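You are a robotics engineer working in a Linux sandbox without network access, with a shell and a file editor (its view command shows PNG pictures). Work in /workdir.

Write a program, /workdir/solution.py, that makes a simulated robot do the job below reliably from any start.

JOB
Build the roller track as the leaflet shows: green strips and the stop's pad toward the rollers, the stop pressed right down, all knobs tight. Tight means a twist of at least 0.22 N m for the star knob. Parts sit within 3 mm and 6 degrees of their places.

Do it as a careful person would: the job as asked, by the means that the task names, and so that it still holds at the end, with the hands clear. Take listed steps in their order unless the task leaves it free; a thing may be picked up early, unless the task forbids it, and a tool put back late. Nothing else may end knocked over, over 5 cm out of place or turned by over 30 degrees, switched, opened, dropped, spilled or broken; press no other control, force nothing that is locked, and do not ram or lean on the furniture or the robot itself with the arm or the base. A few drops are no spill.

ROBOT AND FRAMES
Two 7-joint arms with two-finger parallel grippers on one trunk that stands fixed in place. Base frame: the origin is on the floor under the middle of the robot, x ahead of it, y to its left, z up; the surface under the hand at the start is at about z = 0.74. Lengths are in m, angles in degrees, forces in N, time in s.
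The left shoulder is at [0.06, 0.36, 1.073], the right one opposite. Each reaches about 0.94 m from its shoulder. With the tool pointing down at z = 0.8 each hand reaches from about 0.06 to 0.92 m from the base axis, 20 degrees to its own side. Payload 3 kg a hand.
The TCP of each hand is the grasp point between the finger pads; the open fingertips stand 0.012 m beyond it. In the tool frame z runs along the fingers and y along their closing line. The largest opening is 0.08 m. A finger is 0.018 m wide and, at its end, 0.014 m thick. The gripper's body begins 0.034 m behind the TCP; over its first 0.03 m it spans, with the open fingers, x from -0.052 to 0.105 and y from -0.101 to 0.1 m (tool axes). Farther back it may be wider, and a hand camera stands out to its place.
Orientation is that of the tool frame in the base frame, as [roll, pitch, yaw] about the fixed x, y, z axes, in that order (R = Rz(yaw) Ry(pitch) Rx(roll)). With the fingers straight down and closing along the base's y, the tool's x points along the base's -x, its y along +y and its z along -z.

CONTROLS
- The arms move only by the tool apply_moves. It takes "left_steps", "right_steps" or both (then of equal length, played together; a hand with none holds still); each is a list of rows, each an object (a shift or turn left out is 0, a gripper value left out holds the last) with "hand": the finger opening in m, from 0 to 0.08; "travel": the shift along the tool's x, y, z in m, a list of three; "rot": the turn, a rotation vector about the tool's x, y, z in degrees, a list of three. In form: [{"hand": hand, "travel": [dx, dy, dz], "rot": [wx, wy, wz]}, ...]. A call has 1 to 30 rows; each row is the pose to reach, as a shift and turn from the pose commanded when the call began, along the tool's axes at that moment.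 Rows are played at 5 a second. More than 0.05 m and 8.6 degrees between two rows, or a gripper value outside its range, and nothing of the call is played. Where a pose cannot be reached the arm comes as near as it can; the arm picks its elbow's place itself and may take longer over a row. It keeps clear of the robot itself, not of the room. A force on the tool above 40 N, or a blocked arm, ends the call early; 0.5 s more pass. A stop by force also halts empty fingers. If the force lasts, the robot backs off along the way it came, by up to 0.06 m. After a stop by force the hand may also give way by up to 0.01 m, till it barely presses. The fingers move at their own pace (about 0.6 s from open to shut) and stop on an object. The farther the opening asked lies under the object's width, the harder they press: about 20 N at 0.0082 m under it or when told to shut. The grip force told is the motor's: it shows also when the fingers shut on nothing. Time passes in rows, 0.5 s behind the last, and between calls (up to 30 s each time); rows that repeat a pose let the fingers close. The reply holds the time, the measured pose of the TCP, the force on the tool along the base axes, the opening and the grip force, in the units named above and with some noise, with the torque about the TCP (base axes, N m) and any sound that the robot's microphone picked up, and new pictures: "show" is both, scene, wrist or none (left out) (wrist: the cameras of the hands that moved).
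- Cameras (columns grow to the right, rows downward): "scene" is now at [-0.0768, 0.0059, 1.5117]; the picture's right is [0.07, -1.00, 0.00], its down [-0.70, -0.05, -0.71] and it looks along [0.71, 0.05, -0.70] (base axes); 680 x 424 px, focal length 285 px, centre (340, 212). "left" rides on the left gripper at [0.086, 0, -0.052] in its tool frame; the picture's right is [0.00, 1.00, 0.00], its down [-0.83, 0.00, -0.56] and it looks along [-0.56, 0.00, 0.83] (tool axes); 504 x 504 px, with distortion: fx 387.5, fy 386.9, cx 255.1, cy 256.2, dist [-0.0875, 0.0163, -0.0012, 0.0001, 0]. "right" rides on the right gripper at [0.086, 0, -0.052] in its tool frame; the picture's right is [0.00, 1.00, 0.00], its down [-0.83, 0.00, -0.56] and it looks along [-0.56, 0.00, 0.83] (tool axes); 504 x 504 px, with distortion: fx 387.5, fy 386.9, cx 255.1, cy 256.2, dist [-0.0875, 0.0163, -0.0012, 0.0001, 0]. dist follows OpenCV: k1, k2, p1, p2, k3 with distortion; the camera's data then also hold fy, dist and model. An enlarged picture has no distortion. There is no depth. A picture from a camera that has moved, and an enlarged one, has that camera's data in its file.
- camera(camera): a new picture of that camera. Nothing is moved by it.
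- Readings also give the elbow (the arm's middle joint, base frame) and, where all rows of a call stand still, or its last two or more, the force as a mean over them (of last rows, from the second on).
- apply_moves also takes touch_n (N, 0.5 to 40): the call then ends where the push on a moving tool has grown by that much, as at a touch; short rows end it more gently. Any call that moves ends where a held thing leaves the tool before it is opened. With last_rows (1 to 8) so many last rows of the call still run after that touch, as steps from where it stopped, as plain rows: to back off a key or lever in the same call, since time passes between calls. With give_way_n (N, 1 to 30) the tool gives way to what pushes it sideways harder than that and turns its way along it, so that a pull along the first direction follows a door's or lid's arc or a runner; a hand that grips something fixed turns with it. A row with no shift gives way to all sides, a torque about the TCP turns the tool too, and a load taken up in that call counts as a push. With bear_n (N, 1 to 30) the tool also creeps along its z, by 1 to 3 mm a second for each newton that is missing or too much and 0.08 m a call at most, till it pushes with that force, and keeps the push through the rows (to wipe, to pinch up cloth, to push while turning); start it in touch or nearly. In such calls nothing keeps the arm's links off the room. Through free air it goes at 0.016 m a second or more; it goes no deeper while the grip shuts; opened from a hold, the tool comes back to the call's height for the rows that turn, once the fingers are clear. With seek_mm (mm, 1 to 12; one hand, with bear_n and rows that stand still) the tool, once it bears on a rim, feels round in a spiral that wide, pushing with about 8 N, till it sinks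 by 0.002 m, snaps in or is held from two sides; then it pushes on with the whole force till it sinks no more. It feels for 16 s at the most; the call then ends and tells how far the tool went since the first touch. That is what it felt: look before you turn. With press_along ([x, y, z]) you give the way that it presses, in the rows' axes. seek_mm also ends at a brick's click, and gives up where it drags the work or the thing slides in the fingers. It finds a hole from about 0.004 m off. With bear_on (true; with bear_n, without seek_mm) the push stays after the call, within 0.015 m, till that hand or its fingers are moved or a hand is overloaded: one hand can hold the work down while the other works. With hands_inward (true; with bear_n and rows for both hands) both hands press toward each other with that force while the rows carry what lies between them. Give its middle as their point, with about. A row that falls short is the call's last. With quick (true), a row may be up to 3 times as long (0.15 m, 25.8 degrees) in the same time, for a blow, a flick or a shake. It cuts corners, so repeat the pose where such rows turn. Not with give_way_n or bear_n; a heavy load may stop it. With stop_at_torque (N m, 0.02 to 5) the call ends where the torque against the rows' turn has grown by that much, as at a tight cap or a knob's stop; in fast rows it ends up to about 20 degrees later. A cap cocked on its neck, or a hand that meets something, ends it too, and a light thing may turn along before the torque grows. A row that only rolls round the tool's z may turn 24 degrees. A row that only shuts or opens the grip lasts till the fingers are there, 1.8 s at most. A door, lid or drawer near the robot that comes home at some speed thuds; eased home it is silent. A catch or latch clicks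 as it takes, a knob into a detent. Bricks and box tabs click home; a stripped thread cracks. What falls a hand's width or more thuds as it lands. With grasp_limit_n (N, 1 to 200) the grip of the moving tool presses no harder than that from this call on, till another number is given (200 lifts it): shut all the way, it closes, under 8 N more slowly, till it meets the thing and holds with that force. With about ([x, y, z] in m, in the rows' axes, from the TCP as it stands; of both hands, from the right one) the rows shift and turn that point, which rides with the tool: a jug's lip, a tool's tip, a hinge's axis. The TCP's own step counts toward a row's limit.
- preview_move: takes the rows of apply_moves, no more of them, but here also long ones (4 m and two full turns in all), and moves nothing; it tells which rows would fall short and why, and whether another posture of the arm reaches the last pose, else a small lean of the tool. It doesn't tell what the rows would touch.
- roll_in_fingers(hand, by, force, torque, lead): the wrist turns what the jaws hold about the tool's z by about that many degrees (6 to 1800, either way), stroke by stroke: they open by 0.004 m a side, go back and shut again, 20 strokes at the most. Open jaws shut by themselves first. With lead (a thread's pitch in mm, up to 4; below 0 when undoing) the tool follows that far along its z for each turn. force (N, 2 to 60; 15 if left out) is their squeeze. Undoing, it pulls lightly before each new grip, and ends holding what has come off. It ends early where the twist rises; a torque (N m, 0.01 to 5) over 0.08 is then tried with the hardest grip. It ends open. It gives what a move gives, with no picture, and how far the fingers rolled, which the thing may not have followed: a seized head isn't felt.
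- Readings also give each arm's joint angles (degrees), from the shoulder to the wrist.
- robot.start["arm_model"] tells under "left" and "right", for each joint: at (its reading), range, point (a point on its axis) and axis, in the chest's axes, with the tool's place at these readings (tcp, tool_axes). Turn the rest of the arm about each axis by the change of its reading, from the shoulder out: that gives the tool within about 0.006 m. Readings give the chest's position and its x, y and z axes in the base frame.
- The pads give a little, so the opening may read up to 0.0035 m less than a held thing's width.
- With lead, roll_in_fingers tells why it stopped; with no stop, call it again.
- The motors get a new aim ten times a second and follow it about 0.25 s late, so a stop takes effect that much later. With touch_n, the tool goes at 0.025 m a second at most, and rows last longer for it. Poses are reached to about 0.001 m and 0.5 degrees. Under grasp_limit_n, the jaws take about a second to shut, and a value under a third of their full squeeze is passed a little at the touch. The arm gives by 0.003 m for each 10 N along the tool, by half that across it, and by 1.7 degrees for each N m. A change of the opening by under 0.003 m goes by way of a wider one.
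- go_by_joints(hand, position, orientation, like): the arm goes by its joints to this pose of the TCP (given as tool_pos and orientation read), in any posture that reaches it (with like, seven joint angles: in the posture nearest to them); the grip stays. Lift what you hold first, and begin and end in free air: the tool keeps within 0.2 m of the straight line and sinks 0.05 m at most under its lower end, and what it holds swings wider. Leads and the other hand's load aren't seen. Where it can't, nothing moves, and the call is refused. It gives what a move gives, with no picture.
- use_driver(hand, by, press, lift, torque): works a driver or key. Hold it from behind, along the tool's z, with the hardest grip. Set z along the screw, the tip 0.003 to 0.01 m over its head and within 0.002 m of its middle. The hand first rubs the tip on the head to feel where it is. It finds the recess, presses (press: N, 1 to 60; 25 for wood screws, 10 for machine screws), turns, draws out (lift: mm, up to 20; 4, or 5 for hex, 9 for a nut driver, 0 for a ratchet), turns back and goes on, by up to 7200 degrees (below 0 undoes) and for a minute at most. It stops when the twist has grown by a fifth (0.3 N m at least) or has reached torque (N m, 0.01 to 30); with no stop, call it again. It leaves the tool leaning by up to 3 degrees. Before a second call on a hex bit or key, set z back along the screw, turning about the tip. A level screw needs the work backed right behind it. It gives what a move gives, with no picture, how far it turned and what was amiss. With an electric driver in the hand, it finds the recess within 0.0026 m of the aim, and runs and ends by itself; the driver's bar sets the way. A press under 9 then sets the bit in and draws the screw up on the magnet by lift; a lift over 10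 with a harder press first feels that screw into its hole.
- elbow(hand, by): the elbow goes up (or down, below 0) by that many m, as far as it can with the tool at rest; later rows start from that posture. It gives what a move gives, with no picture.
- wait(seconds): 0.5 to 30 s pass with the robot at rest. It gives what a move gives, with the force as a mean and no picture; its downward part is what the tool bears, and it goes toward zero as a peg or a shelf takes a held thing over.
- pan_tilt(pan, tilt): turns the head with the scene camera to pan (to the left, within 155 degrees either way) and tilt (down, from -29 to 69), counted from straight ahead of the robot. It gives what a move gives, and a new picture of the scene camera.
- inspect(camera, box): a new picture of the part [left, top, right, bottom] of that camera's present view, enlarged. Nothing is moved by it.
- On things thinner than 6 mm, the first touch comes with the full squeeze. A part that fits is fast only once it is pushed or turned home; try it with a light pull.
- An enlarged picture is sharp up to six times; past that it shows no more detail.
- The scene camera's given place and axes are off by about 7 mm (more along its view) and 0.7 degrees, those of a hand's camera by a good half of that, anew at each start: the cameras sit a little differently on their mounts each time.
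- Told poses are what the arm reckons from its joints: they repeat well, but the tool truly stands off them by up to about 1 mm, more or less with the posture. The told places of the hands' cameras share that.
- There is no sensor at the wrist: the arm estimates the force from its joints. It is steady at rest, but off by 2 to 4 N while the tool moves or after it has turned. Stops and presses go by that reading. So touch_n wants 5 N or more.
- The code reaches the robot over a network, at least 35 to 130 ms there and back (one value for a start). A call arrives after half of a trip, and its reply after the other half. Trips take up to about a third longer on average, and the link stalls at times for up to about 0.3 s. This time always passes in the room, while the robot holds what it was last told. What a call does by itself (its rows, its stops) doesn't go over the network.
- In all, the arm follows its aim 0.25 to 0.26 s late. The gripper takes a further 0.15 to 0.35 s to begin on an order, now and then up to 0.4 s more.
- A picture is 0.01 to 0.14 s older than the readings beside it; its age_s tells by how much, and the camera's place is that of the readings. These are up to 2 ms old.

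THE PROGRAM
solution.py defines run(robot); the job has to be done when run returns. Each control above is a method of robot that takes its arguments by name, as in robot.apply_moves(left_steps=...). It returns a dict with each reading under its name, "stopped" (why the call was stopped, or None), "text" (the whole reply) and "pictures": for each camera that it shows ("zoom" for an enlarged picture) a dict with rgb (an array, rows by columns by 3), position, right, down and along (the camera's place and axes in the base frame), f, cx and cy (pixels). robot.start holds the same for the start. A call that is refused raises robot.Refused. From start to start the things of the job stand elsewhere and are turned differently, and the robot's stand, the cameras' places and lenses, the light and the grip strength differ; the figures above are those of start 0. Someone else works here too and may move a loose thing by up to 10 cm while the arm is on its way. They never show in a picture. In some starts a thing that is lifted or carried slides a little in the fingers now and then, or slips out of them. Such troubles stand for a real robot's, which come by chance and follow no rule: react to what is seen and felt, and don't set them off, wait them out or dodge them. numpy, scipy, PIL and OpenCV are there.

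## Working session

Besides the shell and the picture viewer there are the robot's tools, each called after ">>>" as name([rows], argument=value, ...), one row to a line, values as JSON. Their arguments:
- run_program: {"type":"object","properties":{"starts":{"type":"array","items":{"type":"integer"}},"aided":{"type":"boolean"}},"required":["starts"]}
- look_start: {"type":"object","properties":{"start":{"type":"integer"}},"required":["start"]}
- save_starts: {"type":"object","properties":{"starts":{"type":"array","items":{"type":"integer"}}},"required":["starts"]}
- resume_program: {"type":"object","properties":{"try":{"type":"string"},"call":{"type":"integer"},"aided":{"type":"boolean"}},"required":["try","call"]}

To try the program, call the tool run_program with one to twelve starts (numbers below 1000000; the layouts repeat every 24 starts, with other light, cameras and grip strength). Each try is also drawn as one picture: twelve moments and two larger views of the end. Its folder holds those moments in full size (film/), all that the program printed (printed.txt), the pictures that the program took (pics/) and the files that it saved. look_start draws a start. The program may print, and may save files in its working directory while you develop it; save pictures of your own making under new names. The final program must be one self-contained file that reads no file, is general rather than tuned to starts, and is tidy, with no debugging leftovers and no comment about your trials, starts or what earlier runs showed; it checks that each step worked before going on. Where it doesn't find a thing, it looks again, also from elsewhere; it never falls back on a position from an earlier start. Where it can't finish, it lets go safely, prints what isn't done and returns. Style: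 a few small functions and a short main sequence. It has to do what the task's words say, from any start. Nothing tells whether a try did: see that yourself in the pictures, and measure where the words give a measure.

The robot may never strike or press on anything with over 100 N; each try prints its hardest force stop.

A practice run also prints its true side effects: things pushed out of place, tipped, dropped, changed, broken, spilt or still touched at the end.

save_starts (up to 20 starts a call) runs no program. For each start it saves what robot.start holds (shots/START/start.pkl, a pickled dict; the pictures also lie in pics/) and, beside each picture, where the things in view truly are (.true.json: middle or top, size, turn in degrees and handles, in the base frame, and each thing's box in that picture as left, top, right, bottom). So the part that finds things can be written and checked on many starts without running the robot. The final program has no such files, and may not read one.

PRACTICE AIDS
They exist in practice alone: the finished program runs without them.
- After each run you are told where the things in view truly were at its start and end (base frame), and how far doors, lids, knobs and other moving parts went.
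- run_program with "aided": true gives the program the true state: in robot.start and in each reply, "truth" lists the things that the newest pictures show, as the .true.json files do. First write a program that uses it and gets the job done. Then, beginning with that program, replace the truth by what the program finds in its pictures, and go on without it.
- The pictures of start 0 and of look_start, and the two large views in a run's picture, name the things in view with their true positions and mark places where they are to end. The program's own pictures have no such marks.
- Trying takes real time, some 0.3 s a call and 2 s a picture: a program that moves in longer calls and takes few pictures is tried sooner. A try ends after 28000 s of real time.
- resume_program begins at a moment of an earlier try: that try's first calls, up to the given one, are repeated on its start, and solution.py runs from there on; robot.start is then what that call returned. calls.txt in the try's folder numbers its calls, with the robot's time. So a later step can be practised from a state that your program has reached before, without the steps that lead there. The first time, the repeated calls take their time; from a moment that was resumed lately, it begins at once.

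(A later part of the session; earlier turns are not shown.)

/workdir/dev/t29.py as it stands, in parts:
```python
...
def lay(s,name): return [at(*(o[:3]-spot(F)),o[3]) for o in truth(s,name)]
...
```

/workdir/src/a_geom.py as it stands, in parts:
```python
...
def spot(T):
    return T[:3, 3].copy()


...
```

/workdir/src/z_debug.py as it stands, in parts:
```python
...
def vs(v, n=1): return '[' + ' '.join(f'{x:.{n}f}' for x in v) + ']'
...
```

```bash
cd /workdir && cat src/c_vision.py src/d_hand.py
```

```text
# ---------------------------------------------------------------- vision

def sample(image, pixels):
    pixels = pixels.astype(np.float32)
    return cv2.remap(image, pixels[..., 0], pixels[..., 1], cv2.INTER_LINEAR, borderMode=cv2.BORDER_REPLICATE)


class View:
    """A picture without distortion, its camera's pose, and the (shape, pose) pairs that cover parts of it."""

    def __init__(self, picture, frame, mount, cover):
        self.lens = np.array([[picture["f"], 0, picture["cx"]], [0, picture.get("fy", picture["f"]), picture["cy"]], [0, 0, 1]])
        axes = np.c_[picture["right"], picture["down"], picture["along"]]
        self.pose = inv(frame) @ pose(1000 * np.array(picture["position"]), turn_of(axes)) @ mount
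        image = cv2.undistort(np.float32(picture["rgb"]), self.lens, np.float64(picture.get("dist", np.zeros(5))))
        self.image, self.cover = cv2.GaussianBlur(image, (0, 0), 0.6), cover

    def project(self, points):
        rays = apply(inv(self.pose), points) @ self.lens.T
        return rays[..., :2] / np.maximum(rays[..., 2:], 1)

    def shows(self, points):
        pixels = self.project(points)
        shown = ((pixels > 5) & (pixels < np.array(self.image.shape[1::-1]) - 6)).all(1)
        for shape, T in self.cover:
            shown &= ~shape.hides(spot(inv(T) @ self.pose), apply(inv(T), points))
        return shown

    def colours(self, points):
        red, green, blue = sample(self.image, self.project(points)[None])[0].T + 10
        tests = {"green": green > 1.2 * red, "red": red > 1.6 * green, "yellow": green > 1.4 * blue,
                 "black": green < 0.8 * np.median(self.image)}
        return np.select(list(tests.values()), list(tests), "grey")

    def outline(self, shape, T):
        """The edge points of a shape at T that face the camera, with their normals in the picture."""
        points, along = shape.edges(spot(inv(T) @ self.pose))
        tangent = unit(self.project(apply(T, points + along)) - self.project(apply(T, points)))
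        return points, tangent[:, ::-1] * (1, -1)

    def match(self, shape, T, reach):
        """Pair edge points with picture edges up to reach pixels off; also tell how well they agree, 0 to 1."""
        points, normals = self.outline(shape, T)
        shown = self.shows(apply(T, points))
        points, normals = points[shown], normals[shown]
        if len(points) < 12:
            return points[:0], normals[:0], normals[:0], 0
        pixels, steps = self.project(apply(T, points)), np.arange(-reach - 1, reach + 1.1, 0.5)
        line = pixels[:, None] + normals[:, None] * steps[:, None]
        profiles = np.array([sample(self.image, line + side * normals[:, None, ::-1] * (1, -1)) for side in (-1, 0, 1)])
        slope = norm((profiles[:, :, 2:] - profiles[:, :, :-2]).mean(0), axis=-1)
        askew = norm(profiles[2] - profiles[0], axis=-1)[:, 2:-2] / 2
        before, here, after = slope[:, :-2], slope[:, 1:-1], slope[:, 2:]
        peaks = here * ((here > before) & (here >= after) & (here > 8)) * np.exp(-(steps[2:-2] / reach) ** 2)
        rows = np.flatnonzero(peaks.any(1))
        best = rows, peaks[rows].argmax(1)
        off = steps[best[1] + 2] + (before - after)[best] / (before - 2 * here + after)[best] / 4
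        agree = np.isin(np.arange(len(points)), rows[(abs(off) < 1.3) & (askew[best] < 0.35 * here[best])])
        return points[rows], pixels[rows] + normals[rows] * off[:, None], normals[rows], least_share(normals, agree)


def least_share(normals, agree):
    """The share of edges that agree, for the direction in which it is least."""
    some, every = (normals.T * agree) @ normals + 2 * agree.mean() * np.eye(2), normals.T @ normals + 2 * np.eye(2)
    return np.linalg.eigvals(inv(every) @ some).real.min()


def adjust(model, spread, reach):
    """Find the small numbers x for which model(x), a list of (view, shape, pose), fits the pictures."""
    spread = np.array(spread, float)
    x = np.zeros(len(spread))
    for reach in np.geomspace(reach, 2, 7):
        matches = [view.match(shape, T, reach) for view, shape, T in model(x * spread)]

        def misses(x):
            return np.concatenate([((view.project(apply(T, points)) - pixels) * normals).sum(1)
                                   for (view, _, T), (points, pixels, normals, _) in zip(model(x * spread), matches)])

        miss, step = misses(x), 0 * x
        slopes = np.array([(misses(x + d) - miss) / 0.01 for d in 0.01 * np.eye(len(x))])
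        for _ in range(8):
            weighted = 0.2 * slopes / (1 + ((miss + step @ slopes) * 4 / reach) ** 2)
            step = -np.linalg.solve(weighted @ slopes.T + np.eye(len(x)), weighted @ miss + x)
        x = x + step
    return x * spread, np.mean([match[3] for match in matches])


def fit(views, shape, T, spread, reach=8, axes=None):
    """Refine a pose that may be off by spread along and about some axes, else those of the frame."""
    axes = at(*spot(T)) if axes is None else axes

    def moved(x):
        return axes @ pose(x[:3], x[3:]) @ inv(axes) @ T

    x, quality = adjust(lambda x: [(view, shape, moved(x)) for view in views], spread, reach)
    return moved(x), quality


def edge_maps(view, width):
    """For eight directions, how clear an edge lies within width pixels of each pixel."""
    dx, dy = [cv2.Sobel(view.image, -1, *order) / 8 for order in ((1, 0), (0, 1))]
    strength, maps = norm(np.hypot(dx, dy), axis=2) + 1e-3, []
    for angle in np.arange(8) * np.pi / 8:
        across = norm(dx * np.cos(angle) + dy * np.sin(angle), axis=2)
        clear = np.float32((across / strength) ** 8 * across ** 2 / (across ** 2 + 12 ** 2))
        maps.append(cv2.blur(cv2.dilate(clear, np.ones((width, width))), (3, 3)))
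    return np.pad(maps, ((0, 0), (1, 1), (1, 1)), constant_values=0.2)


def search(view, shape, T, span, yaws, step, count):
    """The count most likely poses of a shape that is shifted from T by up to span and turned by one of yaws."""
    line = np.arange(-span, span + 1, step)
    shifts = np.stack(np.meshgrid(line, line, 0), -1).reshape(-1, 3)
    maps = edge_maps(view, int(step * view.lens[0, 0] / norm(spot(T) - spot(view.pose)) / 2) * 2 + 1)
    camera, found = view.lens @ inv(view.pose)[:3], []
    for yaw in yaws:
        points, normals = view.outline(shape, turned(T, yaw))
        some = np.linspace(0, len(points) - 1, 120).astype(int)
        direction = np.round(np.arctan2(*normals[some].T[::-1]) * 8 / np.pi).astype(int) % 8
        rays = np.float32(apply(camera @ turned(T, yaw), points[some]).T)
        u, v, depth = np.float32(camera[:, :3] @ shifts.T)[..., None] + rays[:, None]
        rows, columns = [(c / depth + 1.5).astype(int).clip(0, size - 1) for c, size in zip((v, u), maps.shape[1:])]
        rarity = np.float32(np.bincount(direction)[direction] ** -0.4)
        score = (maps[direction, rows, columns] @ rarity / rarity.sum()).reshape(len(line), -1)
        for peak in np.flatnonzero((score == cv2.dilate(score, np.ones((5, 5)))) & (score > 0.25)):
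            found.append((score.flat[peak], yaw, shifts[peak]))
    best = []
    for _, yaw, shift in sorted(found, key=lambda f: -f[0])[:40 * count]:
        if all(norm(shift - other) > 2 * step or abs(wrap(yaw - turn)) > 90 for turn, other in best):
            best.append((yaw, shift))
    return [pose(shift) @ turned(T, yaw) for yaw, shift in best[:count]]




def recognise(view, part, near, span, count):
    """Where the picture shows the part within span of one of the poses near: (pose, quality), the best first."""
    step = min(part.sight / 65, span / 10)
    fits = [fit([view], part.shape, T, (4, 4, 2, 0.3, 0.3, 4), 6)
            for rest in near for T in search(view, part.shape, rest, span, part.yaws, step, count)]
    return [(T, quality) for T, quality in sorted(fits, key=lambda found: -found[1])
            if all(np.mean(view.colours(apply(T, points)) == colour) > 0.6 for colour, points in part.marks.items())]


# ---------------------------------------------------------------- motion

def play(plan, step=45, turn=8, hold=0, width=None, **options):
    """Move the hands of plan, {hand: poses}, together along straight lines; tell if a touch or twist ended it."""
    paths = {hand: [hand.pose] for hand in plan}
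    for goals in zip(*plan.values()):
        legs = [(path, path[-1], spot(goal) - spot(path[-1]), turn_of(goal @ inv(path[-1])))
                for path, goal in zip(paths.values(), goals)]
        count = int(max(max(norm(shift) / step, norm(angle) / turn) for _, _, shift, angle in legs)) + 1
        for path, start, shift, angle in legs:
            path += [pose(spot(start) + shift * share, angle * share) @ pose(turn=turn_of(start))
                     for share in np.arange(1, count + 1) / count]
    jaws = {} if width is None else {"hand": width / 1000}
    for first in range(0, len(path) - 1 + hold, 30):
        for hand, path in paths.items():
            start, *rows = (path + path[-1:] * hold)[first:first + 31]
            options[hand.side + "_steps"] = [dict(jaws, travel=(spot(T) / 1000).tolist(), rot=turn_of(T).tolist())
                                             for T in inv(start) @ rows]
        reply = hand.robot.apply_moves(**options)
        for hand in plan:
            hand.note(reply)
        check(not any("out of reach" in key for key in reply), "a pose is out of reach")
        if reply["stopped"]:
            check("asked" in reply["stopped"], reply["stopped"])
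            return True
    return False


class Hand:
    """An arm with its gripper and camera."""

    def __init__(self, robot, side):
        self.robot, self.side, self.sign = robot, side, 1 if side == "left" else -1
        self.frame = at(800, 0, 740)  # the frame's pose as this arm reckons it; till it is found, the table ahead
        self.mount = at()  # how the camera stands off its told place
        self.held = self.source = None  # a held part's pose in the hand, and where it lay
        self.note(robot.wait(seconds=0.5))

    def note(self, reply):
        position, angles, width = [reply[f"{self.side}_{name}"] for name in ("tool_pos", "orientation", "width")]
        turn = Rotation.from_euler("xyz", angles, degrees=True).as_rotvec(degrees=True)
        self.pose, self.width = inv(self.frame) @ pose(1000 * np.array(position), turn), 1000 * width

    def move(self, *goals, **options):
        return play({self: goals or [self.pose]}, **options)

    def shift(self, x=0, y=0, z=0, **options):
        return self.move(at(x, y, z) @ self.pose, **options)

    def jaws(self, width):
        self.move(width=width, hold=1)

    def twist(self, T):
        """How far the wrist is wound from the middle of its range at a pose."""
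        return wrap(self.sign * yaw_of(T) - 115)

    def reaches(self, T):
        """Whether the wrist, 225 mm behind the fingers and 23 degrees aside, is within the arm's length."""
        ray = spot(self.frame @ T) - (60, 360 * self.sign, 1073)
        angle = np.arccos(unit(ray) @ T[:3, 2]) - np.radians(23)
        return ray @ ray + 225 ** 2 - 450 * norm(ray) * np.cos(angle) < 713 ** 2

    def travel(self, goal, height=150, **options):
        """Go up, across and down to a pose, turning the way that the wrist allows."""
        start, end = [at(z=max(height - spot(T)[2], 0)) @ T for T in (self.pose, goal)]
        half = pose((spot(end) - spot(start)) / 2) @ turned(start, self.sign * (self.twist(end) - self.twist(start)) / 2)
        self.move(start, half, end, goal, step=30, hold=1, **options)

    def swing(self, goal):
        """Go by the joints to a pose high above the table, with the elbow up and the wrist straight."""
        if spot(self.pose)[2] < 190:
            self.shift(z=200 - spot(self.pose)[2])
        T = self.frame @ goal
        self.note(self.robot.go_by_joints(
            hand=self.side, position=(spot(T) / 1000).tolist(), like=[10, 40, 5, 100, 0, 30, self.twist(goal) - 50],
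            orientation=Rotation.from_matrix(T[:3, :3]).as_euler("xyz", degrees=True).tolist()))

    def rest(self):
        aside = grip((-200, 400 * self.sign, 260), 90 * self.sign)
        if norm(spot(aside) - spot(self.pose)) > 20:
            self.swing(aside)

    def look(self):
        fingers = [(FINGER, self.pose @ at(yaw=yaw) @ at(y=self.width / 2)) for yaw in (0, 180)]
        return View(self.robot.camera(camera=self.side)["pictures"][self.side], self.frame, self.mount, fingers)


def aim(point, distance, yaw, lean):
    """Tool pose from which the hand's camera looks at a point."""
    return grip(point, yaw, lean) @ at(0.56 * distance - 86, 0, 52 - 0.83 * distance)
```

```bash
cd /workdir && cat src/e_skills.py src/z_debug.py
```

```text
# ---------------------------------------------------------------- finding, taking and setting down

LYING = (4, 4, 2, 0.3, 0.3, 4)  # how far a part may be off, along and about the frame's axes
GRIPPED = (3, 1.5, 3, 1, 4, 1)  # the same, in the tool's axes
built = []  # the (shape, pose) pairs of the parts that are in place
left_at = {}  # by name, the pose at which a loose part was last set down


def find_frame(hand):
    """Find the frame and, from four views of it, how the hand's camera sits."""
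    views = []
    for x, y, distance, yaw, lean in (0, 20, 300, 165, 0), (0, 50, 260, 90, 0), (10, 60, 260, 20, 20), (50, 80, 220, -20, 45):
        hand.move(aim((x, y * hand.sign, 45), distance, yaw * hand.sign, lean), hold=1)
        views.append(hand.look())
    for view in views:
        guess, _ = max((fit([view], FRAME, T, (8, 8, 6, 1, 1, 2)) for T in search(view, FRAME, at(), 120, range(-10, 11, 2), 4, 4)),
                       key=lambda found: found[1])
        x, quality = adjust(lambda x: [(v, FRAME, v.pose @ inv(v.pose @ pose(x[6:9], x[9:])) @ guess @ pose(x[:3], x[3:6])) for v in views],
                            (8, 8, 6, 1, 1, 2, 5, 5, 5, 1, 1, 1), 16)
        if quality > 0.35:
            T = guess @ pose(x[:3], x[3:6])
            hand.frame, hand.pose, hand.mount = hand.frame @ T, inv(T) @ hand.pose, pose(x[6:9], x[9:])
            return
    raise Trouble("the frame isn't found")


def sightings(hand, part):
    """Places where the part seems to lie: where it was last let go, then as seen from several sides."""
    if part.name in left_at:
        yield left_at.pop(part.name)
    for x, y, distance, yaw, lean in (-90, 340, 420, 90, 25), (-130, 280, 520, 180, 20), (-80, 60, 420, 150, 20), (-90, 480, 420, 90, 25):
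        hand.swing(aim((x, y * hand.sign, 0), distance, yaw * hand.sign, lean))
        found = recognise(hand.look(), part, at(x, y * hand.sign) @ part.rests, 290, 12)
        for T, quality in sorted(found, key=lambda found: (found[1] < 0.48, spot(found[0])[0])):
            if quality > 0.27 and (abs(spot(T)[:2] - (0, -19)) > (100, 195)).any():
                yield T


def find(hand, part, grips):
    """The pose of a loose part, seen from near, and the first of grips(pose) that the hand reaches."""
    for T in sightings(hand, part):
        for G in [G for G in grips(T) if hand.reaches(G)][:1]:
            lean = max(np.degrees(np.arcsin(G[2, 0])), part.sight / 8 - 16)
            hand.travel(aim(spot(G), part.sight, yaw_of(G), lean), height=0, width=80)
            found = recognise(hand.look(), part, [T], 16, 6)
            if found and found[0][1] > 0.35:
                return found[0][0], min(grips(found[0][0]), key=lambda other: norm(turn_of(inv(G) @ other)))
    raise Trouble(f"no loose {part.name} is found within reach")


def take(hand, part, grips):
    """Find a part and grip it, unless it has been moved meanwhile."""
    T, G = find(hand, part, grips)
    hand.move(at(z=45) @ G, width=part.width + 16)
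    check(lower([hand], spot(hand.pose)[2] - spot(G)[2], 8) < 3.5, f"the fingers don't get round the {part.name}")
    seen = refit([hand.look()], part, T, (2, 2, 1, 0.3, 0.3, 1), T)
    check(apart(part, seen, T) < 5, f"the {part.name} has moved")
    hand.jaws(0)
    check(abs(hand.width - part.width) < 3, f"the fingers don't hold the {part.name}")
    hand.held, hand.source = inv(hand.pose) @ seen, seen


def apart(part, T, other):
    """The farthest that a point of the part lies apart at two poses; height, which is seen less well, counts less."""
    return norm((apply(T, part.shape.points) - apply(other, part.shape.points)) * (1, 1, 0.4), axis=1).max()


def refit(views, part, T, spread, axes):
    """Fit a part near T; as long as no fit is good, begin anew from poses ever farther off."""
    fits = []
    for x in np.random.default_rng(0).normal(size=(40, 6)) * np.outer(np.linspace(0, 2, 40), spread):
        fits += [fit(views, part.shape, axes @ pose(x[:3], x[3:]) @ inv(axes) @ T, spread, reach, axes) for reach in (7, 24)]
        best, quality = max(fits, key=lambda found: found[1] - 0.003 * apart(part, found[0], T))
        if quality > 0.5 - 0.004 * len(fits):
            break
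    check(quality > 0.22, f"the {part.name} isn't seen where it should be")
    return best


def lower(hands, depth, step=2, push=10):
    """Lower the hands by depth, or till they meet something twice in the same place; tell what is left of it."""
    goal = spot(hands[0].pose)[2] - depth
    for _ in range(4):
        touched = play({hand: [at(z=-depth) @ hand.pose] for hand in hands}, step, touch_n=push)
        before, depth = depth, spot(hands[0].pose)[2] - goal
        if not touched or depth < 2.5 or before - depth < 1:
            break
    return depth


def measure(hands, part, T, spread, axes=None):
    """The pose of a part near T, measured against the frame around it."""
    views = [hand.look() for hand in hands]
    for view in views:
        fingers, view.cover = view.cover, view.cover + built + [(part.shape, T)]
        off, quality = fit([view], FRAME, at(), (1.5, 1.5, 1.5, 0.1, 0.1, 0.1))
        view.cover = fingers
        if quality > 0.25:
            view.pose = inv(off) @ view.pose
    return refit(views, part, T, spread, at(*spot(T)) if axes is None else axes)


def set_down(hand, part, seat, gap, helpers=(), tolerance=1.2, push=10):
    """Carry the held part to gap above a seat, line it up by sight and lower it."""
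    def off(goal):
        check(abs(hand.width - part.width) < 4, f"the {part.name} has slipped out")
        T = measure([hand, *helpers], part, hand.pose @ hand.held, GRIPPED, hand.pose)
        hand.held = inv(hand.pose) @ T
        return apart(part, T, goal)

    above = at(z=gap) @ seat
    hand.travel(at(z=20) @ above @ inv(hand.held))
    for _ in range(3):
        for _ in range(6):
            if off(above) < tolerance:
                break
            hand.move(above @ inv(hand.held), step=8, hold=1)
        lower([hand], gap + 1.5, push=push)
        if off(seat) < 2 + tolerance:
            left_at[part.name] = hand.pose @ hand.held
            return
        hand.shift(z=spot(above)[2] - spot(hand.pose @ hand.held)[2], step=4)
    raise Trouble(f"the {part.name} doesn't go into its place")


def let_go(hand):
    hand.held = None
    hand.jaws(min(hand.width + 10, 80))
    hand.shift(z=60, step=20, hold=1)


def confirm(hands, part, seat, tolerance=2.5):
    """Check that a part sits in its place, and count it as built."""
    T = left_at[part.name] = measure(hands, part, seat, (1.5, 1.5, 1.5, 1, 1, 1))
    check(norm(spot(T) - spot(seat)) < tolerance and apart(part, T, seat) < 4, f"the {part.name} doesn't sit right")
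    built.append((part.shape, left_at.pop(part.name)))


# ================= DEBUG (development only)
import pickle, os, time, traceback, sys, json
np.set_printoptions(precision=2, suppress=True, linewidth=220)
def log(*a):
    with open('log.txt', 'a') as f: print(*a, file=f)
def vs(v, n=1): return '[' + ' '.join(f'{x:.{n}f}' for x in v) + ']'
def ps(T): return f'{vs(spot(T))} {vs(turn_of(T))}'
CALL = [0]
_note = Hand.note
def note(s, r):
    _note(s, r); s.r = r
    extra = {k: v for k, v in r.items() if not k.startswith(('left_', 'right_', 'chest', 'head', 'time', 'text', 'pictures', 'truth', 'stopped', 'arm_model', 'stops so')) and 'joints allow' not in k}
    z = s.pose[:3, 2]; st = r['stopped'] or ''
    if 'asked' in st: st = 'TWIST' if 'torque' in st else 'TOUCH'
    log(f"  #{CALL[0]}", s.side[0], r['time'], vs(spot(s.pose)), f'yaw {yaw_of(s.pose):.1f} lean {np.degrees(np.arccos(min(1, -z[2]))):.1f}', 'F', vs(r[s.side + '_wrist_force']), 'M', vs(r[s.side + '_ft_torque'], 2), 'w', round(float(s.width), 1), r[s.side + '_grip_force'], 'q', vs(r[s.side + '_joint angles'], 0), st, extra or '')
Hand.note = note
_look = Hand.look
def look(s, *a, **k):
    v = _look(s, *a, **k); v.name = f'{CALL[0]:04d}_{s.side[0]}'
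    with open('views.txt', 'a') as f: print(json.dumps([v.name, s.frame.tolist(), s.mount.tolist(), s.pose.tolist(), s.width]), file=f)
    return v
Hand.look = look
def overlay(v, items, scale=2):
    im = cv2.resize(v.image[:, :, ::-1].clip(0, 255).astype(np.uint8), None, fx=scale, fy=scale, interpolation=cv2.INTER_CUBIC)
    for (sh, T), col in zip(items, [(0, 0, 255), (255, 80, 0), (0, 200, 0), (255, 0, 255)] * 9):
        P = apply(T, v.outline(sh, T)[0]); P = P[v.shows(P)]
        for u in v.project(P): cv2.circle(im, tuple(np.round(((u + .5) * scale - .5) * 16).astype(int).tolist()), 16, col, -1, cv2.LINE_AA, 4)
    return im
def shape_name(sh): return next((k for k, v in globals().items() if v is sh), '?')
def dump(v, *items): cv2.imwrite(f'o_{getattr(v, "name", "x")}.jpg', overlay(v, items, 1.5), [cv2.IMWRITE_JPEG_QUALITY, 80])
DEBUG_FITS = [True]
_fit = fit
FITS = []
def fit(views, shape, T, spread, *a):
    T1, q = _fit(views, shape, T, spread, *a); FITS.append((T1, q))
    if shape is FRAME: views[0].F = T1, q
    return T1, q
_refit = refit
def refit(views, part, T, *a):
    FITS.clear(); T1 = None; t = time.process_time()
    try:
        T1 = _refit(views, part, T, *a); return T1
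    finally:
        T1, q = next((f for f in FITS if f[0] is T1), max(FITS, key=lambda f: f[1]))
        log('    fit', sys._getframe(1).f_code.co_name, views[0].name, shape_name(part.shape), f'n{len(FITS)}', 'd', vs(spot(T1 - T)), vs(turn_of(T1 @ inv(T))), 'at', ps(T1), f'q {q:.2f}', *[f'F{vs(spot(v.F[0]))}{v.F[1]:.2f}' for v in views if hasattr(v, 'F')])
        if DEBUG_FITS:
            for v in views: dump(v, (part.shape, T1))
_recognise = recognise
def recognise(view, part, *a):
    found = _recognise(view, part, *a)
    if DEBUG_FITS:
        log('    seen', view.name, part.name, *[f'{vs(spot(T))}{yaw_of(T):.0f}:{q:.2f}' for T, q in found[:6]]); dump(view, *[(part.shape, T) for T, q in found[:4 if a[1] > 50 else 1]])
    return found
_adjust = adjust
def adjust(model, spread, reach):
    x, q = _adjust(model, spread, reach)
    if len(spread) > 6: log('CAL', vs(x, 2), f'q {q:.2f}')
    return x, q
_check = check
def check(c, text):
    if not c: log('TROUBLE', CALL[0], text)
    _check(c, text)
STEP = [0]
_attempt = attempt
def attempt(hands, step, *a):
    with open('states.txt', 'a') as f:
        print(json.dumps(dict(step=STEP[0], call=CALL[0], cal=[(h.frame.tolist(), h.mount.tolist()) for h in hands], built=[(shape_name(s), T.tolist()) for s, T in built], left_at={k: T.tolist() for k, T in left_at.items()})), file=f)
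    if STEP[0] >= globals().get('UNTIL', 99): raise Trouble('until')
    log('STEP', STEP[0], step.__name__, a[0].side, 'call', CALL[0], time.strftime('%H:%M:%S')); STEP[0] += 1
    return _attempt(hands, step, *a)
_job = job
def job(*hands):
    steps = _job(*hands)
    if 'RESUME' in globals():
        for h, (f, m) in zip(hands, RESUME['cal']):
            h.pose = inv(np.array(f)) @ h.frame @ h.pose; h.frame, h.mount = np.array(f), np.array(m)
        built[:] = [(globals()[s], np.array(T)) for s, T in RESUME['built']]; left_at.update({k: np.array(T) for k, T in RESUME['left_at'].items()})
        STEP[0] = RESUME['step']; CALL[0] += RESUME['call']; steps = steps[STEP[0]:]
        if 'PRE' in globals(): PRE(*hands)
    return steps
class Counting:
    def __init__(s, r): s._r = r
    def __getattr__(s, k):
        a = getattr(s._r, k)
        if k in ('start', 'Refused'): return a
        def f(**kw):
            CALL[0] += 1
            try: return a(**kw)
            except s._r.Refused as e:
                log('TROUBLE', CALL[0], 'refused', k, e); raise
        return f
_run = run
def run(robot):
    try: _run(Counting(robot))
    except Exception:
        log(traceback.format_exc()); print(traceback.format_exc()[-300:])
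    log('END', CALL[0], time.strftime('%H:%M:%S'))
```

```bash
cd /workdir && cat src/f_steps.py
```

```text
# ---------------------------------------------------------------- the steps

STOP_SEAT = at(0, -190, 36)


def fit_roller(hand, part, slot):
    """The hand leans no more than its reach demands, so that its wide body clears the frame and the stop."""
    seat = at(0, slot, 40)
    holds = [pose(turn=(-hand.sign * (lean - 8) / 4.5, 0, 0)) @ grip((-lean, 0, 2.5), 0, lean) for lean in range(8, 40, 2)]
    take(hand, part, lambda T: [T @ G for G in holds if hand.reaches(at(x=4) @ seat @ G)])
    set_down(hand, part, seat, 20)
    let_go(hand)
    confirm([hand], part, seat, 3)


def pass_stop(left):
    """Stand the stop on the near bar, where the right hand gets at it."""
    take(left, END_STOP, lambda T: [T @ grip((0, 4, 42), yaw, lean) for yaw, lean in ((180, -10), (0, 28))])
    set_down(left, END_STOP, at(-79, 0, 50, -90), 8, tolerance=2)
    let_go(left)


def fit_stop(right):
    take(right, END_STOP, lambda T: [T @ grip((0, 4, 42))])
    set_down(right, END_STOP, at(z=3) @ STOP_SEAT, 16, push=16)
    let_go(right)


def press_stop(right):
    right.travel(STOP_SEAT @ grip((0, 0, 80)), height=130, width=0)
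    lower([right], 14, 4)
    right.move(hold=12, bear_n=28)
    right.shift(z=20)
    right.move(aim(apply(STOP_SEAT, (0, 0, 40)), 150, -40, 0), width=80, hold=1)
    confirm([right], END_STOP, STOP_SEAT, 1.5)


def fit_near_rail(right, left):
    seat = at(-79, 0, 50, -90)
    take(right, GUIDE_RAIL, lambda T: [T @ grip((0, 3, 16))])
    left.swing(aim((-79, 200, 130), 220, 90, 0))
    left.move(aim((-79, 150, 85), 220, 90, 0), width=80)
    set_down(right, GUIDE_RAIL, seat, 33, [left], 1.3)
    let_go(right)
    confirm([right, left], GUIDE_RAIL, seat)


def pass_far_rail(left):
    """Lay the rail on the rollers: no hand reaches the middle of its place, so both take it from here by its ends."""
    take(left, GUIDE_RAIL, lambda T: [T @ grip((0, 3, 17), 180)])
    set_down(left, GUIDE_RAIL, at(-28, 55, 54.5, 84), 10, tolerance=3)
    let_go(left)


def end_grip(hand, out):
    """Tool pose, in the far rail's axes, with the outer fingertip of the open hand at the rail's end."""
    return grip((hand.sign * (156 + out), 0, 11), -90, 28) @ pose(turn=(-16 * hand.sign, 0, 0)) @ at(0, 40 * hand.sign, -12)


def fit_far_rail(*hands):
    seat, T = at(79, 0, 50, 90), left_at[GUIDE_RAIL.name]
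    for hand in hands:
        hand.swing(at(z=130) @ T @ end_grip(hand, 40))
    play({hand: [at(z=70) @ T @ end_grip(hand, 10)] for hand in hands}, width=80, hold=1)
    T = measure(hands, GUIDE_RAIL, T, LYING)
    play({hand: [at(z=30) @ T @ end_grip(hand, 8)] for hand in hands})
    play({hand: [T @ end_grip(hand, 8)] for hand in hands}, step=10, touch_n=10)
    play({hand: [T @ end_grip(hand, -10)] for hand in hands}, step=2, hold=2)
    across = at(*spot(seat), yaw_of(seat) - yaw_of(T)) @ at(*-spot(T))
    play({hand: [at(z=34) @ hand.pose, at(z=38) @ across @ hand.pose] for hand in hands}, step=4, turn=2, hold=1)
    held = inv(hands[0].pose) @ at(z=38) @ seat
    for _ in range(6):
        T = measure(hands, GUIDE_RAIL, hands[0].pose @ held, (3, 3, 3, 1, 3, 1))
        held, holes = inv(hands[0].pose) @ T, [(112 * hand.sign, 0, 0) for hand in hands]
        misses = apply(at(z=32) @ seat, holes) - apply(T, holes)
        if abs(misses).max() < 0.6:
            break
        misses[:, 1] = misses[:, 1].mean()
        play({hand: [pose(miss) @ hand.pose] for hand, miss in zip(hands, misses)}, step=2, hold=1)
    check(lower(hands, 25) < 4, "the rail doesn't go onto its studs")
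    play({hand: [at(y=18 * hand.sign) @ hand.pose, at(-20, 18 * hand.sign, 50) @ hand.pose] for hand in hands}, step=5, hold=1)
    confirm(hands, GUIDE_RAIL, seat)


def take_knob(hand, least_lean):
    take(hand, STAR_KNOB, lambda T: [grip(apply(T, (0, 0, 16 + lean / 12)), yaw * hand.sign, lean)
                                     for yaw, lean in ((150, 0), (10, 35), (10, 45)) if lean >= least_lean])


def pass_knob(right):
    take_knob(right, 0)
    set_down(right, STAR_KNOB, at(-165, 0, 0, yaw_of(right.source)), 8, tolerance=3)
    let_go(right)


def wrist_range(hand, stud):
    """The yaw at which a stroke on this knob begins, how far it goes, and the hand's lean."""
    return (23 - 17 * hand.sign, 46, 35) if spot(stud)[0] > 0 else (75 + 70 * hand.sign, 150, 0)


def stroke(hand, start, angle):
    """Grip the knob, turn it clockwise, let go and go back."""
    hand.move(hand.pose, turned(hand.pose, -angle), width=0, stop_at_torque=0.5)
    hand.held = None
    hand.move(width=46)
    hand.move(start)


def start_knob(hand, stud):
    yaw, sweep, lean = wrist_range(hand, stud)
    take_knob(hand, lean)
    set_down(hand, STAR_KNOB, stud @ at(z=7.5, yaw=yaw + yaw_of(hand.source) - yaw_of(hand.pose)), 6, tolerance=0.8)
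    stroke(hand, stud @ grip((0, 0, 19), yaw, lean), sweep)
    see_knob(hand, stud @ at(z=7))


def see_knob(hand, T):
    """The pose of a knob on its stud, near T but turned any way."""
    seen = refit([hand.look()], STAR_KNOB, T, (0.7, 0.7, 3, 0.5, 0.5, 20), T)
    check(norm(spot(seen - T)[:2]) < 3, "the knob isn't on its stud")
    return at(*spot(T)[:2], spot(seen)[2], yaw_of(seen))


def tighten_knob(hand, stud):
    """Turn the knob till it is down on the rail and, twice running, stays behind the fingers at their hardest grip."""
    yaw, sweep, lean = wrist_range(hand, stud)
    start = stud @ grip((0, 0, 19), yaw, lean)
    if norm(spot(hand.pose - start)) > 5:
        hand.travel(start, width=46)
    T, stayed = see_knob(hand, stud @ at(z=4)), 0
    for _ in range(3600 // sweep):
        angle = 30 if stayed else sweep
        stroke(hand, start, angle)
        before, T = T, see_knob(hand, turned(T, -angle))
        stayed = stayed + 1 if abs(wrap(yaw_of(T) - yaw_of(before), 60)) < 4 else 0
        if stayed == 2:
            break
    check(stayed == 2 and spot(T - stud)[2] < 3.5, "the knob isn't down and tight")
    built.append((KNOB, T))
    hand.shift(z=40)


# ---------------------------------------------------------------- the job

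def back_off(hand):
    """Put back what the hand holds, and take the hand away."""
    if hand.held is not None and hand.width > 10:
        hand.travel(at(z=20) @ hand.source @ inv(hand.held))
        lower([hand], 22, 4)
    let_go(hand)


def attempt(hands, step, *arguments):
    """Do a step with the other hand out of the way; try it anew if it doesn't work."""
    busy = [hand for hand in hands if any(hand is argument for argument in arguments)]
    for tries_left in range(3, -1, -1):
        try:
            for hand in hands:
                if hand not in busy or len(busy) > 1:
                    hand.rest()
            return step(*arguments)
        except (Trouble, hands[0].robot.Refused) as trouble:
            print(f"{step.__name__}: {trouble}")
            for hand in busy:
                back_off(hand)
            if not tries_left:
                raise


def job(left, right):
    steps = [(find_frame, right), (find_frame, left),
             (fit_roller, left, STEEL_ROLLER, 84), (fit_roller, left, STEEL_ROLLER, 140),
             (fit_roller, right, STEEL_ROLLER, 28), (fit_roller, right, STEEL_ROLLER, -28),
             (fit_roller, left, BRAKE_ROLLER, -84), (fit_roller, right, STEEL_ROLLER, -140),
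             (pass_stop, left), (fit_stop, right), (press_stop, right),
             (fit_near_rail, right, left), (pass_far_rail, left), (fit_far_rail, left, right)]
    for hand, x in (left, 79), (left, -79), (right, -79), (right, 79):
        stud = at(x, 112 * hand.sign, 70)
        steps += [(pass_knob, right)] * (hand is left) + [(start_knob, hand, stud), (tighten_knob, hand, stud)]
    return steps


def run(robot):
    hands = Hand(robot, "left"), Hand(robot, "right")
    steps = job(*hands)
    try:
        while steps:
            attempt(hands, *steps[0])
            del steps[0]
        print("The roller track is built.")
    except (Trouble, robot.Refused):
        print("Not done:", ", ".join(dict.fromkeys(step.__name__ for step, *_ in steps)))
    for hand in hands:
        hand.rest()
```

```bash
cd /workdir && cat dev/build.sh dev/resume.sh dev/ed.py dev/lb dev/lg dev/kn dev/t29.py dev/L.py; ls dev; ls runs | tail -30; nproc; free -g | head -2
```

```text
#!/bin/bash
# usage: build.sh [extra files...]  -> solution.py with debug hooks
cd /workdir; cat src/[a-y]_*.py "$@" src/z_debug.py > solution.py; python3 -c "import ast;ast.parse(open('solution.py').read())"; wc -l solution.py
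#!/bin/bash
# resume.sh RUNDIR STEP [UNTIL] [extra files]  -> builds solution.py, prints the call to resume at
cd /workdir
python3 - "$1" "$2" "${3:-99}" <<'P'
import json,sys
s=[x for x in map(json.loads,open(f'runs/{sys.argv[1]}/states.txt')) if x['step']==int(sys.argv[2])][0]
open('tmp/resume.py','w').write(f'\nRESUME={s!r}\nUNTIL={sys.argv[3]}\n'); print('call',s['call'])
P
dev/build.sh tmp/resume.py "${@:4}"
import re,glob
def _find(a):
    fs=[f for f in glob.glob('/workdir/src/[a-y]_*.py') if a in open(f).read()]; assert len(fs)==1,(a,fs); return fs[0]
def sub(a,b):
    f=_find(a); s=open(f).read(); open(f,'w').write(s.replace(a,b))
def redef(name,new):
    f=_find(f'\ndef {name}('); s=open(f).read(); m=re.search(rf'^def {name}\(.*\n(?:(?: .*)?\n)*',s,re.M)
    open(f,'w').write((s[:m.start()]+(new.strip('\n')+'\n\n\n' if new else '')+s[m.end():]).rstrip('\n')+'\n')
#!/usr/bin/env python3
# brief log: lb RUN first_call last_call [x: no moves]
import sys,re,glob
a,b=int(sys.argv[2]),int(sys.argv[3]); call=0; moves=len(sys.argv)<5
for l in open(glob.glob(f'/workdir/runs/{sys.argv[1]}')[0]+'/log.txt'):
    m=re.search(r'#(\d+)|(\d{4})_[lr]|call (\d+)',l)
    if m: call=int(next(g for g in m.groups() if g))
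    if not a<=call<=b: continue
    l=re.sub(r' +',' ',l.rstrip()); l=re.sub(r'-0\.0\b','0',l); l=re.sub(r'\.0\b','',l)
    if l.startswith(' fit'): print(l.replace(' fit measure','  m').replace(' fit ','  ')[:170])
    elif l.startswith(' #'):
        if moves or 'TOUCH' in l or 'stopped' in l: print(re.sub(r' q \[.*?\]| M \[.*?\]|yaw |lean ','',l)[:170] if 'Q' not in sys.argv[0] else re.sub('yaw |lean ','',l)[:220])
    else: print(l[:135])
#!/bin/bash
# compact log view: lg RUN [awk cond]
cat /workdir/runs/$1*/log.txt | awk "${2:-1}" | sed -E 's/ M \[[^]]*\]//; s/ +/ /g; s/the force on the tool changed by as much as was asked.*got/TOUCH/' | cut -c1-${3:-170}
#!/usr/bin/env python3
# knob summary: kn RUN STEP [last n]
import sys,re,glob,numpy as np
on=False; rows=[]; prev=None; mv=None
for l in open(glob.glob(f'/workdir/runs/{sys.argv[1]}')[0]+'/log.txt'):
    if l.startswith('STEP'): on=l.split()[1]==sys.argv[2]
    if not on: continue
    if l.startswith('TROUBLE'): rows.append('\n'+l[:50]+'\n')
    m=re.search(r'#(\d+).*yaw (\S+) .* F \[(.*?)\] M \[(.*?)\] w (\S+)',l)
    if m and float(m[5])<36: mv=f"#{m[1]} F{np.linalg.norm([float(x) for x in m[3].split()]):.0f} M{m[4].split()[2]}"+('T' if 'TWIST' in l else '')
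    m=re.search(r'see_knob.* at \[(.*?)\] \[(.*?)\] q (\S+)',l)
    if m:
        y=float(m[2].split()[2]); d=None if prev is None else (prev-y+5)%60-5; prev=y
        rows.append(f"{mv} z{m[1].split()[2]} d{d if d is None else round(d)} q{m[3][1:]} |"); mv=None
print(len(rows),*rows[-int(sys.argv[3]) if len(sys.argv)>3 else 0:])
from L import *
class R:
    def wait(s,seconds): return {f'{a}_{k}':v for a in('left','right') for k,v in dict(tool_pos=[0,0,0],orientation=[0,0,0],width=0).items()}
Hand.note=_note=sys.modules['L']._note
l,r=Hand(R(),'left'),Hand(R(),'right'); F=at(827,12,740); l.frame=r.frame=F
def lay(s,name): return [at(*(o[:3]-spot(F)),o[3]) for o in truth(s,name)]
if __name__=='__main__':
  for h,y in (l,140),(l,84),(l,28),(r,28),(r,-28),(l,-84),(r,-84),(r,-140):
    print(h.side,y,[next((le for le in range(0,60) if h.reaches(grip((o,y,44),0,le))),None) for o in (0,-10,-20,-30,-40)])
  for s in range(24):
    print(s,' '.join(f'{vs(spot(T)[:2],0)}{yaw_of(T)+90:.0f}' for n in ('brake roller','end stop') for T in lay(s,n)),'|',' '.join(f'{vs(spot(T)[:2],0)}' for T in sorted(lay(s,'steel roller'),key=lambda T:-T[1,3])),'|',' '.join(f'{vs(spot(T)[:2],0)}{yaw_of(T):.0f}' for T in lay(s,'guide rail')))
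import glob,json,sys,time
sys.path.insert(0,'/workdir/tmp')
from mont import mont
for _f in sorted(glob.glob('/workdir/src/[a-y]_*.py'))+['/workdir/src/z_debug.py']: exec(compile(open(_f).read(),_f,'exec'))
log=print; DEBUG_FITS.clear()
def load(f):
    f=f.replace('.png','')
    d=json.load(open(f+'.json')); d['rgb']=cv2.imread(f+'.png')[:,:,::-1].copy(); return d
CAM=pose((86,0,-52),turn_of(np.c_[(0,1,0),(-.8269,0,-.5623),(-.5623,0,.8269)]))
def view(f,mount=np.eye(4),w=80,cover=(),frame=np.eye(4)):
    v=View(load(f),frame,np.eye(4),[]); v.tool=v.pose@inv(CAM); v.pose=v.pose@mount
    v.cover=[(FINGER,v.tool@at(yaw=y)@at(y=w/2)) for y in (0,180)]+list(cover); v.name=f
    return v
import re
def truth(s,name):
    th={}
    for f in glob.glob(f'/workdir/shots/{s%24}/pics/*.true.json'):
        for o in json.load(open(f))['things']:
            if o['name']==name: th[tuple(o['centre'])]=o
    return [np.r_[1000*np.array(o['centre']),o['yaw']] for o in th.values()]
def cal(run,side):
    for l in open(run+'/log.txt'):
        if l.startswith('CAL '+side):
            n=[float(x) for x in re.findall(r'-?\d+\.?\d*',l)]; return pose(n[:3],n[3:6]),pose(n[6:9],n[9:12])
def views_of(run):
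    run=glob.glob(f'/workdir/runs/{run}*')[0] if '/' not in run else run
    rows=[json.loads(l) for l in open(run+'/views.txt')]
    pics=[f for f in sorted(glob.glob(run+'/pics/*.png'),key=lambda f:int(os.path.basename(f).split('_')[0])) if not os.path.basename(f).startswith('000') and ('left' in f or 'right' in f)]
    out={}
    for name,F,M,P,w in rows:
        F,M,P=map(np.array,(F,M,P))
        for f in pics:
            d=json.load(open(f[:-4]+'.json'))
            if norm(1000*np.array(d['position'])-spot(F@P@CAM))<1.5 and os.path.basename(f).split('_')[1][0]==name[-1]:
                out[int(name[:4])]=(f,F,M,P,w,name); pics.remove(f); break
    return out
def V(tab,n):
    f,F,M,P,w,name=tab[n]; v=View(load(f),F,M,[(FINGER,P@at(yaw=y)@at(y=w/2)) for y in (0,180)]); v.tool=P; v.name=name; return v
def crop(v,items,centre,half,scale=5):
    im=overlay(v,items,scale); u=(v.project(np.array([centre],float))[0]*scale).astype(int); h=half*scale
    im=cv2.copyMakeBorder(im,h,h,h,h,0); return im[u[1]:u[1]+2*h,u[0]:u[0]+2*h]
def tune(make,p0,data,rounds=4,prior=0.6):
    """data: (view,T,spread); fits shape parameters and poses"""
    from scipy.optimize import least_squares
    p=np.array(p0,float); Ts=[T for _,T,_ in data]; X=np.zeros((len(data),6))
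    for r in range(rounds):
        sh=make(*p); J=[]
        for d in np.eye(len(p))*0.00002:
            o=make(*(p+d)); assert len(o.points)==len(sh.points),d; J.append((o.points-sh.points)/0.00002)
        J=np.array(J); key={tuple(q):i for i,q in enumerate(sh.points)}
        TT=lambda i,x: at(*spot(Ts[i]))@pose(x[:3],x[3:])@at(*-spot(Ts[i]))@Ts[i]
        M=[v.match(sh,TT(i,X[i]),(6,4,3,2.5,2,2)[r]) for i,(v,_,_) in enumerate(data)]; I=[[key[tuple(q)] for q in m[0]] for m in M]
        def res(y):
            dp=y[:len(p)]; x=y[len(p):].reshape(-1,6); P=sh.points+np.tensordot(dp,J,1)
            return np.concatenate([((v.project(apply(TT(i,x[i]),P[I[i]]))-M[i][1])*M[i][2]).sum(1) for i,(v,_,_) in enumerate(data)]+[.5*(p+dp-p0)/prior]+[np.tile(.3*x[i]/s,6) for i,(_,_,s) in enumerate(data)])
        y=least_squares(res,np.r_[0*p,X.ravel()],loss='soft_l1',f_scale=.5,max_nfev=12).x; p=p+y[:len(p)]; X=y[len(p):].reshape(-1,6)
        print(r,p,np.array([m[3] for m in M]))
    print(X); return p,[TT(i,X[i]) for i in range(len(data))]
L.py
base.py
base2.py
build.sh
cal0.py
core0.py
ed.py
fit0.py
framedims.py
frames24.py
h0.py
h1.py
kn
lb
lbQ
leaf.py
lg
m1.py
m10.py
m11.py
m2.py
m3.py
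m4.py
m5.py
m6.py
m7.py
m8.py
m9.py
partdims.py
resume.sh
t1.py
t2.py
t20.py
t21.py
t22.py
t23.py
t24.py
t25.py
t26.py
t27.py
t28.py
t29.py
t30.py
util.py
019_start0
020_start0
021_start1
021_start12
021_start13
021_start16
021_start19
021_start2
021_start21
021_start22
021_start3
021_start5
021_start7
021_start9
022_start3
023_start10
023_start3
023_start5
024_start25
024_start26
024_start29
024_start31
024_start34
024_start35
024_start37
024_start39
024_start40
024_start43
024_start45
024_start47
2
               total        used        free      shared  buff/cache   available
Mem:               3           0           3           0           0           3
```

View /workdir/start0/pics/000_scene.png

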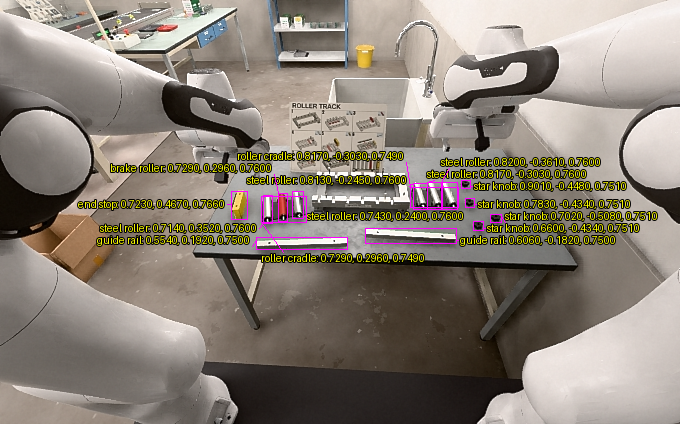

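```bash
cd /workdir/dev && python3 t29.py; python3 - <<'E'
from t29 import *
for s in range(24): print(s,' '.join(vs(spot(T)[:2],0) for T in lay(s,'star knob')))
E
```

```text
left 140 [0, 0, 0, 0, 0]
left 84 [5, 2, 0, 0, 0]
left 28 [12, 9, 6, 3, 0]
right 28 [29, 24, 20, 16, 13]
right -28 [16, 13, 9, 6, 3]
left -84 [41, 34, 29, 24, 20]
right -84 [8, 5, 2, 0, 0]
right -140 [2, 0, 0, 0, 0]
0 [-98 284]15 [-104 455]7 | [-113 340] [-84 228] [-14 -257] [-10 -315] [-7 -373] | [-273 180]-85 [-221 -194]-92
1 [-53 284]-5 [-10 456]-31 | [-48 342] [-58 227] [9 -251] [1 -309] [-6 -366] | [-203 246]-84 [-197 -219]-98
2 [-104 298]-5 [27 472]-15 | [-99 356] [-109 241] [-104 -269] [-111 -327] [-117 -384] | [-253 283]-92 [-275 -259]-85
3 [-8 293]-26 [-73 445]24 | [18 345] [-33 240] [-115 -265] [-114 -323] [-114 -381] | [-239 260]-101 [-250 -254]-96
4 [-41 301]-12 [-1 438]5 | [-29 357] [-53 244] [-48 -273] [-51 -331] [-54 -389] | [-230 279]-68 [-238 -275]-88
5 [-65 302]7 [-78 443]-8 | [-72 359] [-57 244] [-60 -259] [-68 -317] [-77 -374] | [-254 234]-94 [-241 -309]-79
6 [-42 308]2 [-37 457]34 | [-44 366] [-41 250] [-53 -262] [-68 -318] [-84 -373] | [-212 144]-82 [-242 -198]-89
7 [-2 268]-2 [-106 453]-39 | [-1 326] [-4 210] [-8 -269] [9 -325] [25 -381] | [-229 227]-105 [-235 -354]-98
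8 [-79 293]-3 [-170 435]11 | [-75 351] [-82 235] [-91 -260] [-92 -318] [-93 -376] | [-194 171]-91 [-237 -214]-90
9 [-41 285]-14 [-73 452]4 | [-27 341] [-55 229] [-106 -254] [-108 -312] [-110 -370] | [-197 294]-90 [-251 -263]-95
10 [-89 284]2 [-154 421]-6 | [-91 342] [-87 226] [-36 -280] [-24 -336] [-12 -393] | [-205 174]-90 [-231 -190]-100
11 [-48 282]22 [21 461]25 | [-69 336] [-26 228] [10 -249] [6 -307] [3 -365] | [-264 180]-90 [-244 -248]-105
12 [-75 293]26 [-201 439]17 | [-100 345] [-50 240] [-91 -253] [-91 -311] [-91 -369] | [-244 210]-84 [-248 -222]-100
13 [-4 277]-8 [-187 373]-30 | [3 335] [-12 220] [-20 -257] [-19 -315] [-18 -373] | [-162 158]-95 [-232 -258]-76
14 [-106 307]-6 [-72 480]-9 | [-100 365] [-112 249] [-49 -250] [-49 -308] [-49 -366] | [-249 260]-92 [-248 -279]-85
15 [-40 287]1 [-25 464]-8 | [-41 345] [-39 229] [-49 -266] [-58 -323] [-68 -381] | [-175 235]-93 [-268 -252]-91
16 [-57 294]18 [-55 440]11 | [-74 349] [-39 238] [-7 -271] [-5 -329] [-3 -387] | [-251 254]-86 [-183 -247]-64
17 [-98 277]-2 [-39 429]7 | [-96 335] [-100 220] [-114 -265] [-113 -323] [-112 -381] | [-239 233]-80 [-245 -308]-87
18 [-28 293]-22 [-151 457]14 | [-6 347] [-50 239] [-59 -245] [-60 -303] [-62 -361] | [-272 178]-87 [-261 -336]-100
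19 [25 271]-2 [-52 471]-25 | [27 329] [23 213] [-76 -255] [-74 -313] [-72 -371] | [-177 245]-115 [-237 -213]-94
20 [-95 286]-14 [-42 449]3 | [-82 342] [-109 229] [-97 -260] [-83 -317] [-70 -373] | [-241 285]-82 [-250 -288]-102
21 [4 292]5 [-201 360]7 | [-1 350] [9 234] [-66 -280] [-70 -338] [-75 -396] | [-229 150]-85 [-219 -336]-91
22 [-75 278]-13 [-43 444]32 | [-62 335] [-87 221] [-114 -251] [-111 -309] [-109 -366] | [-232 310]-76 [-234 -284]-94
23 [9 276]-6 [-5 446]31 | [15 334] [3 218] [27 -260] [25 -318] [24 -376] | [-165 181]-107 [-214 -270]-104
0 [-125 -520] [-167 -446] [-44 -446] [74 -460]
1 [-241 -457] [-125 -371] [-130 -462] [77 -482]
2 [-147 -518] [-111 -452] [20 -342] [83 -410]
3 [-203 -462] [-102 -512] [24 -347] [26 -495]
4 [-178 -424] [-119 -505] [-28 -509] [66 -386]
5 [-90 -528] [-113 -450] [-34 -463] [51 -454]
6 [-228 -463] [-173 -488] [-43 -478] [62 -430]
7 [-158 -435] [2 -519] [-39 -461] [-100 -477]
8 [-264 -443] [-141 -469] [-61 -500] [37 -342]
9 [-189 -458] [15 -362] [-49 -486] [59 -463]
10 [-256 -405] [-115 -484] [-43 -507] [40 -496]
11 [-167 -443] [-140 -350] [-106 -482] [-30 -445]
12 [-215 -439] [-120 -470] [-33 -439] [114 -362]
13 [-187 -486] [-132 -344] [-127 -465] [51 -470]
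14 [-160 -443] [-144 -498] [-88 -444] [29 -446]
15 [-181 -485] [-12 -512] [75 -384] [-75 -498]
16 [-159 -435] [-47 -519] [-46 -457] [65 -503]
17 [-72 -520] [-104 -452] [-37 -448] [92 -500]
18 [-183 -395] [-94 -488] [-46 -426] [92 -483]
19 [-187 -411] [-8 -515] [-61 -454] [65 -385]
20 [-102 -524] [-49 -520] [-103 -460] [62 -445]
21 [-285 -413] [-117 -493] [-45 -472] [70 -349]
22 [-75 -530] [29 -355] [87 -335] [-18 -439]
23 [-91 -527] [-105 -466] [-166 -479] [63 -499]
```

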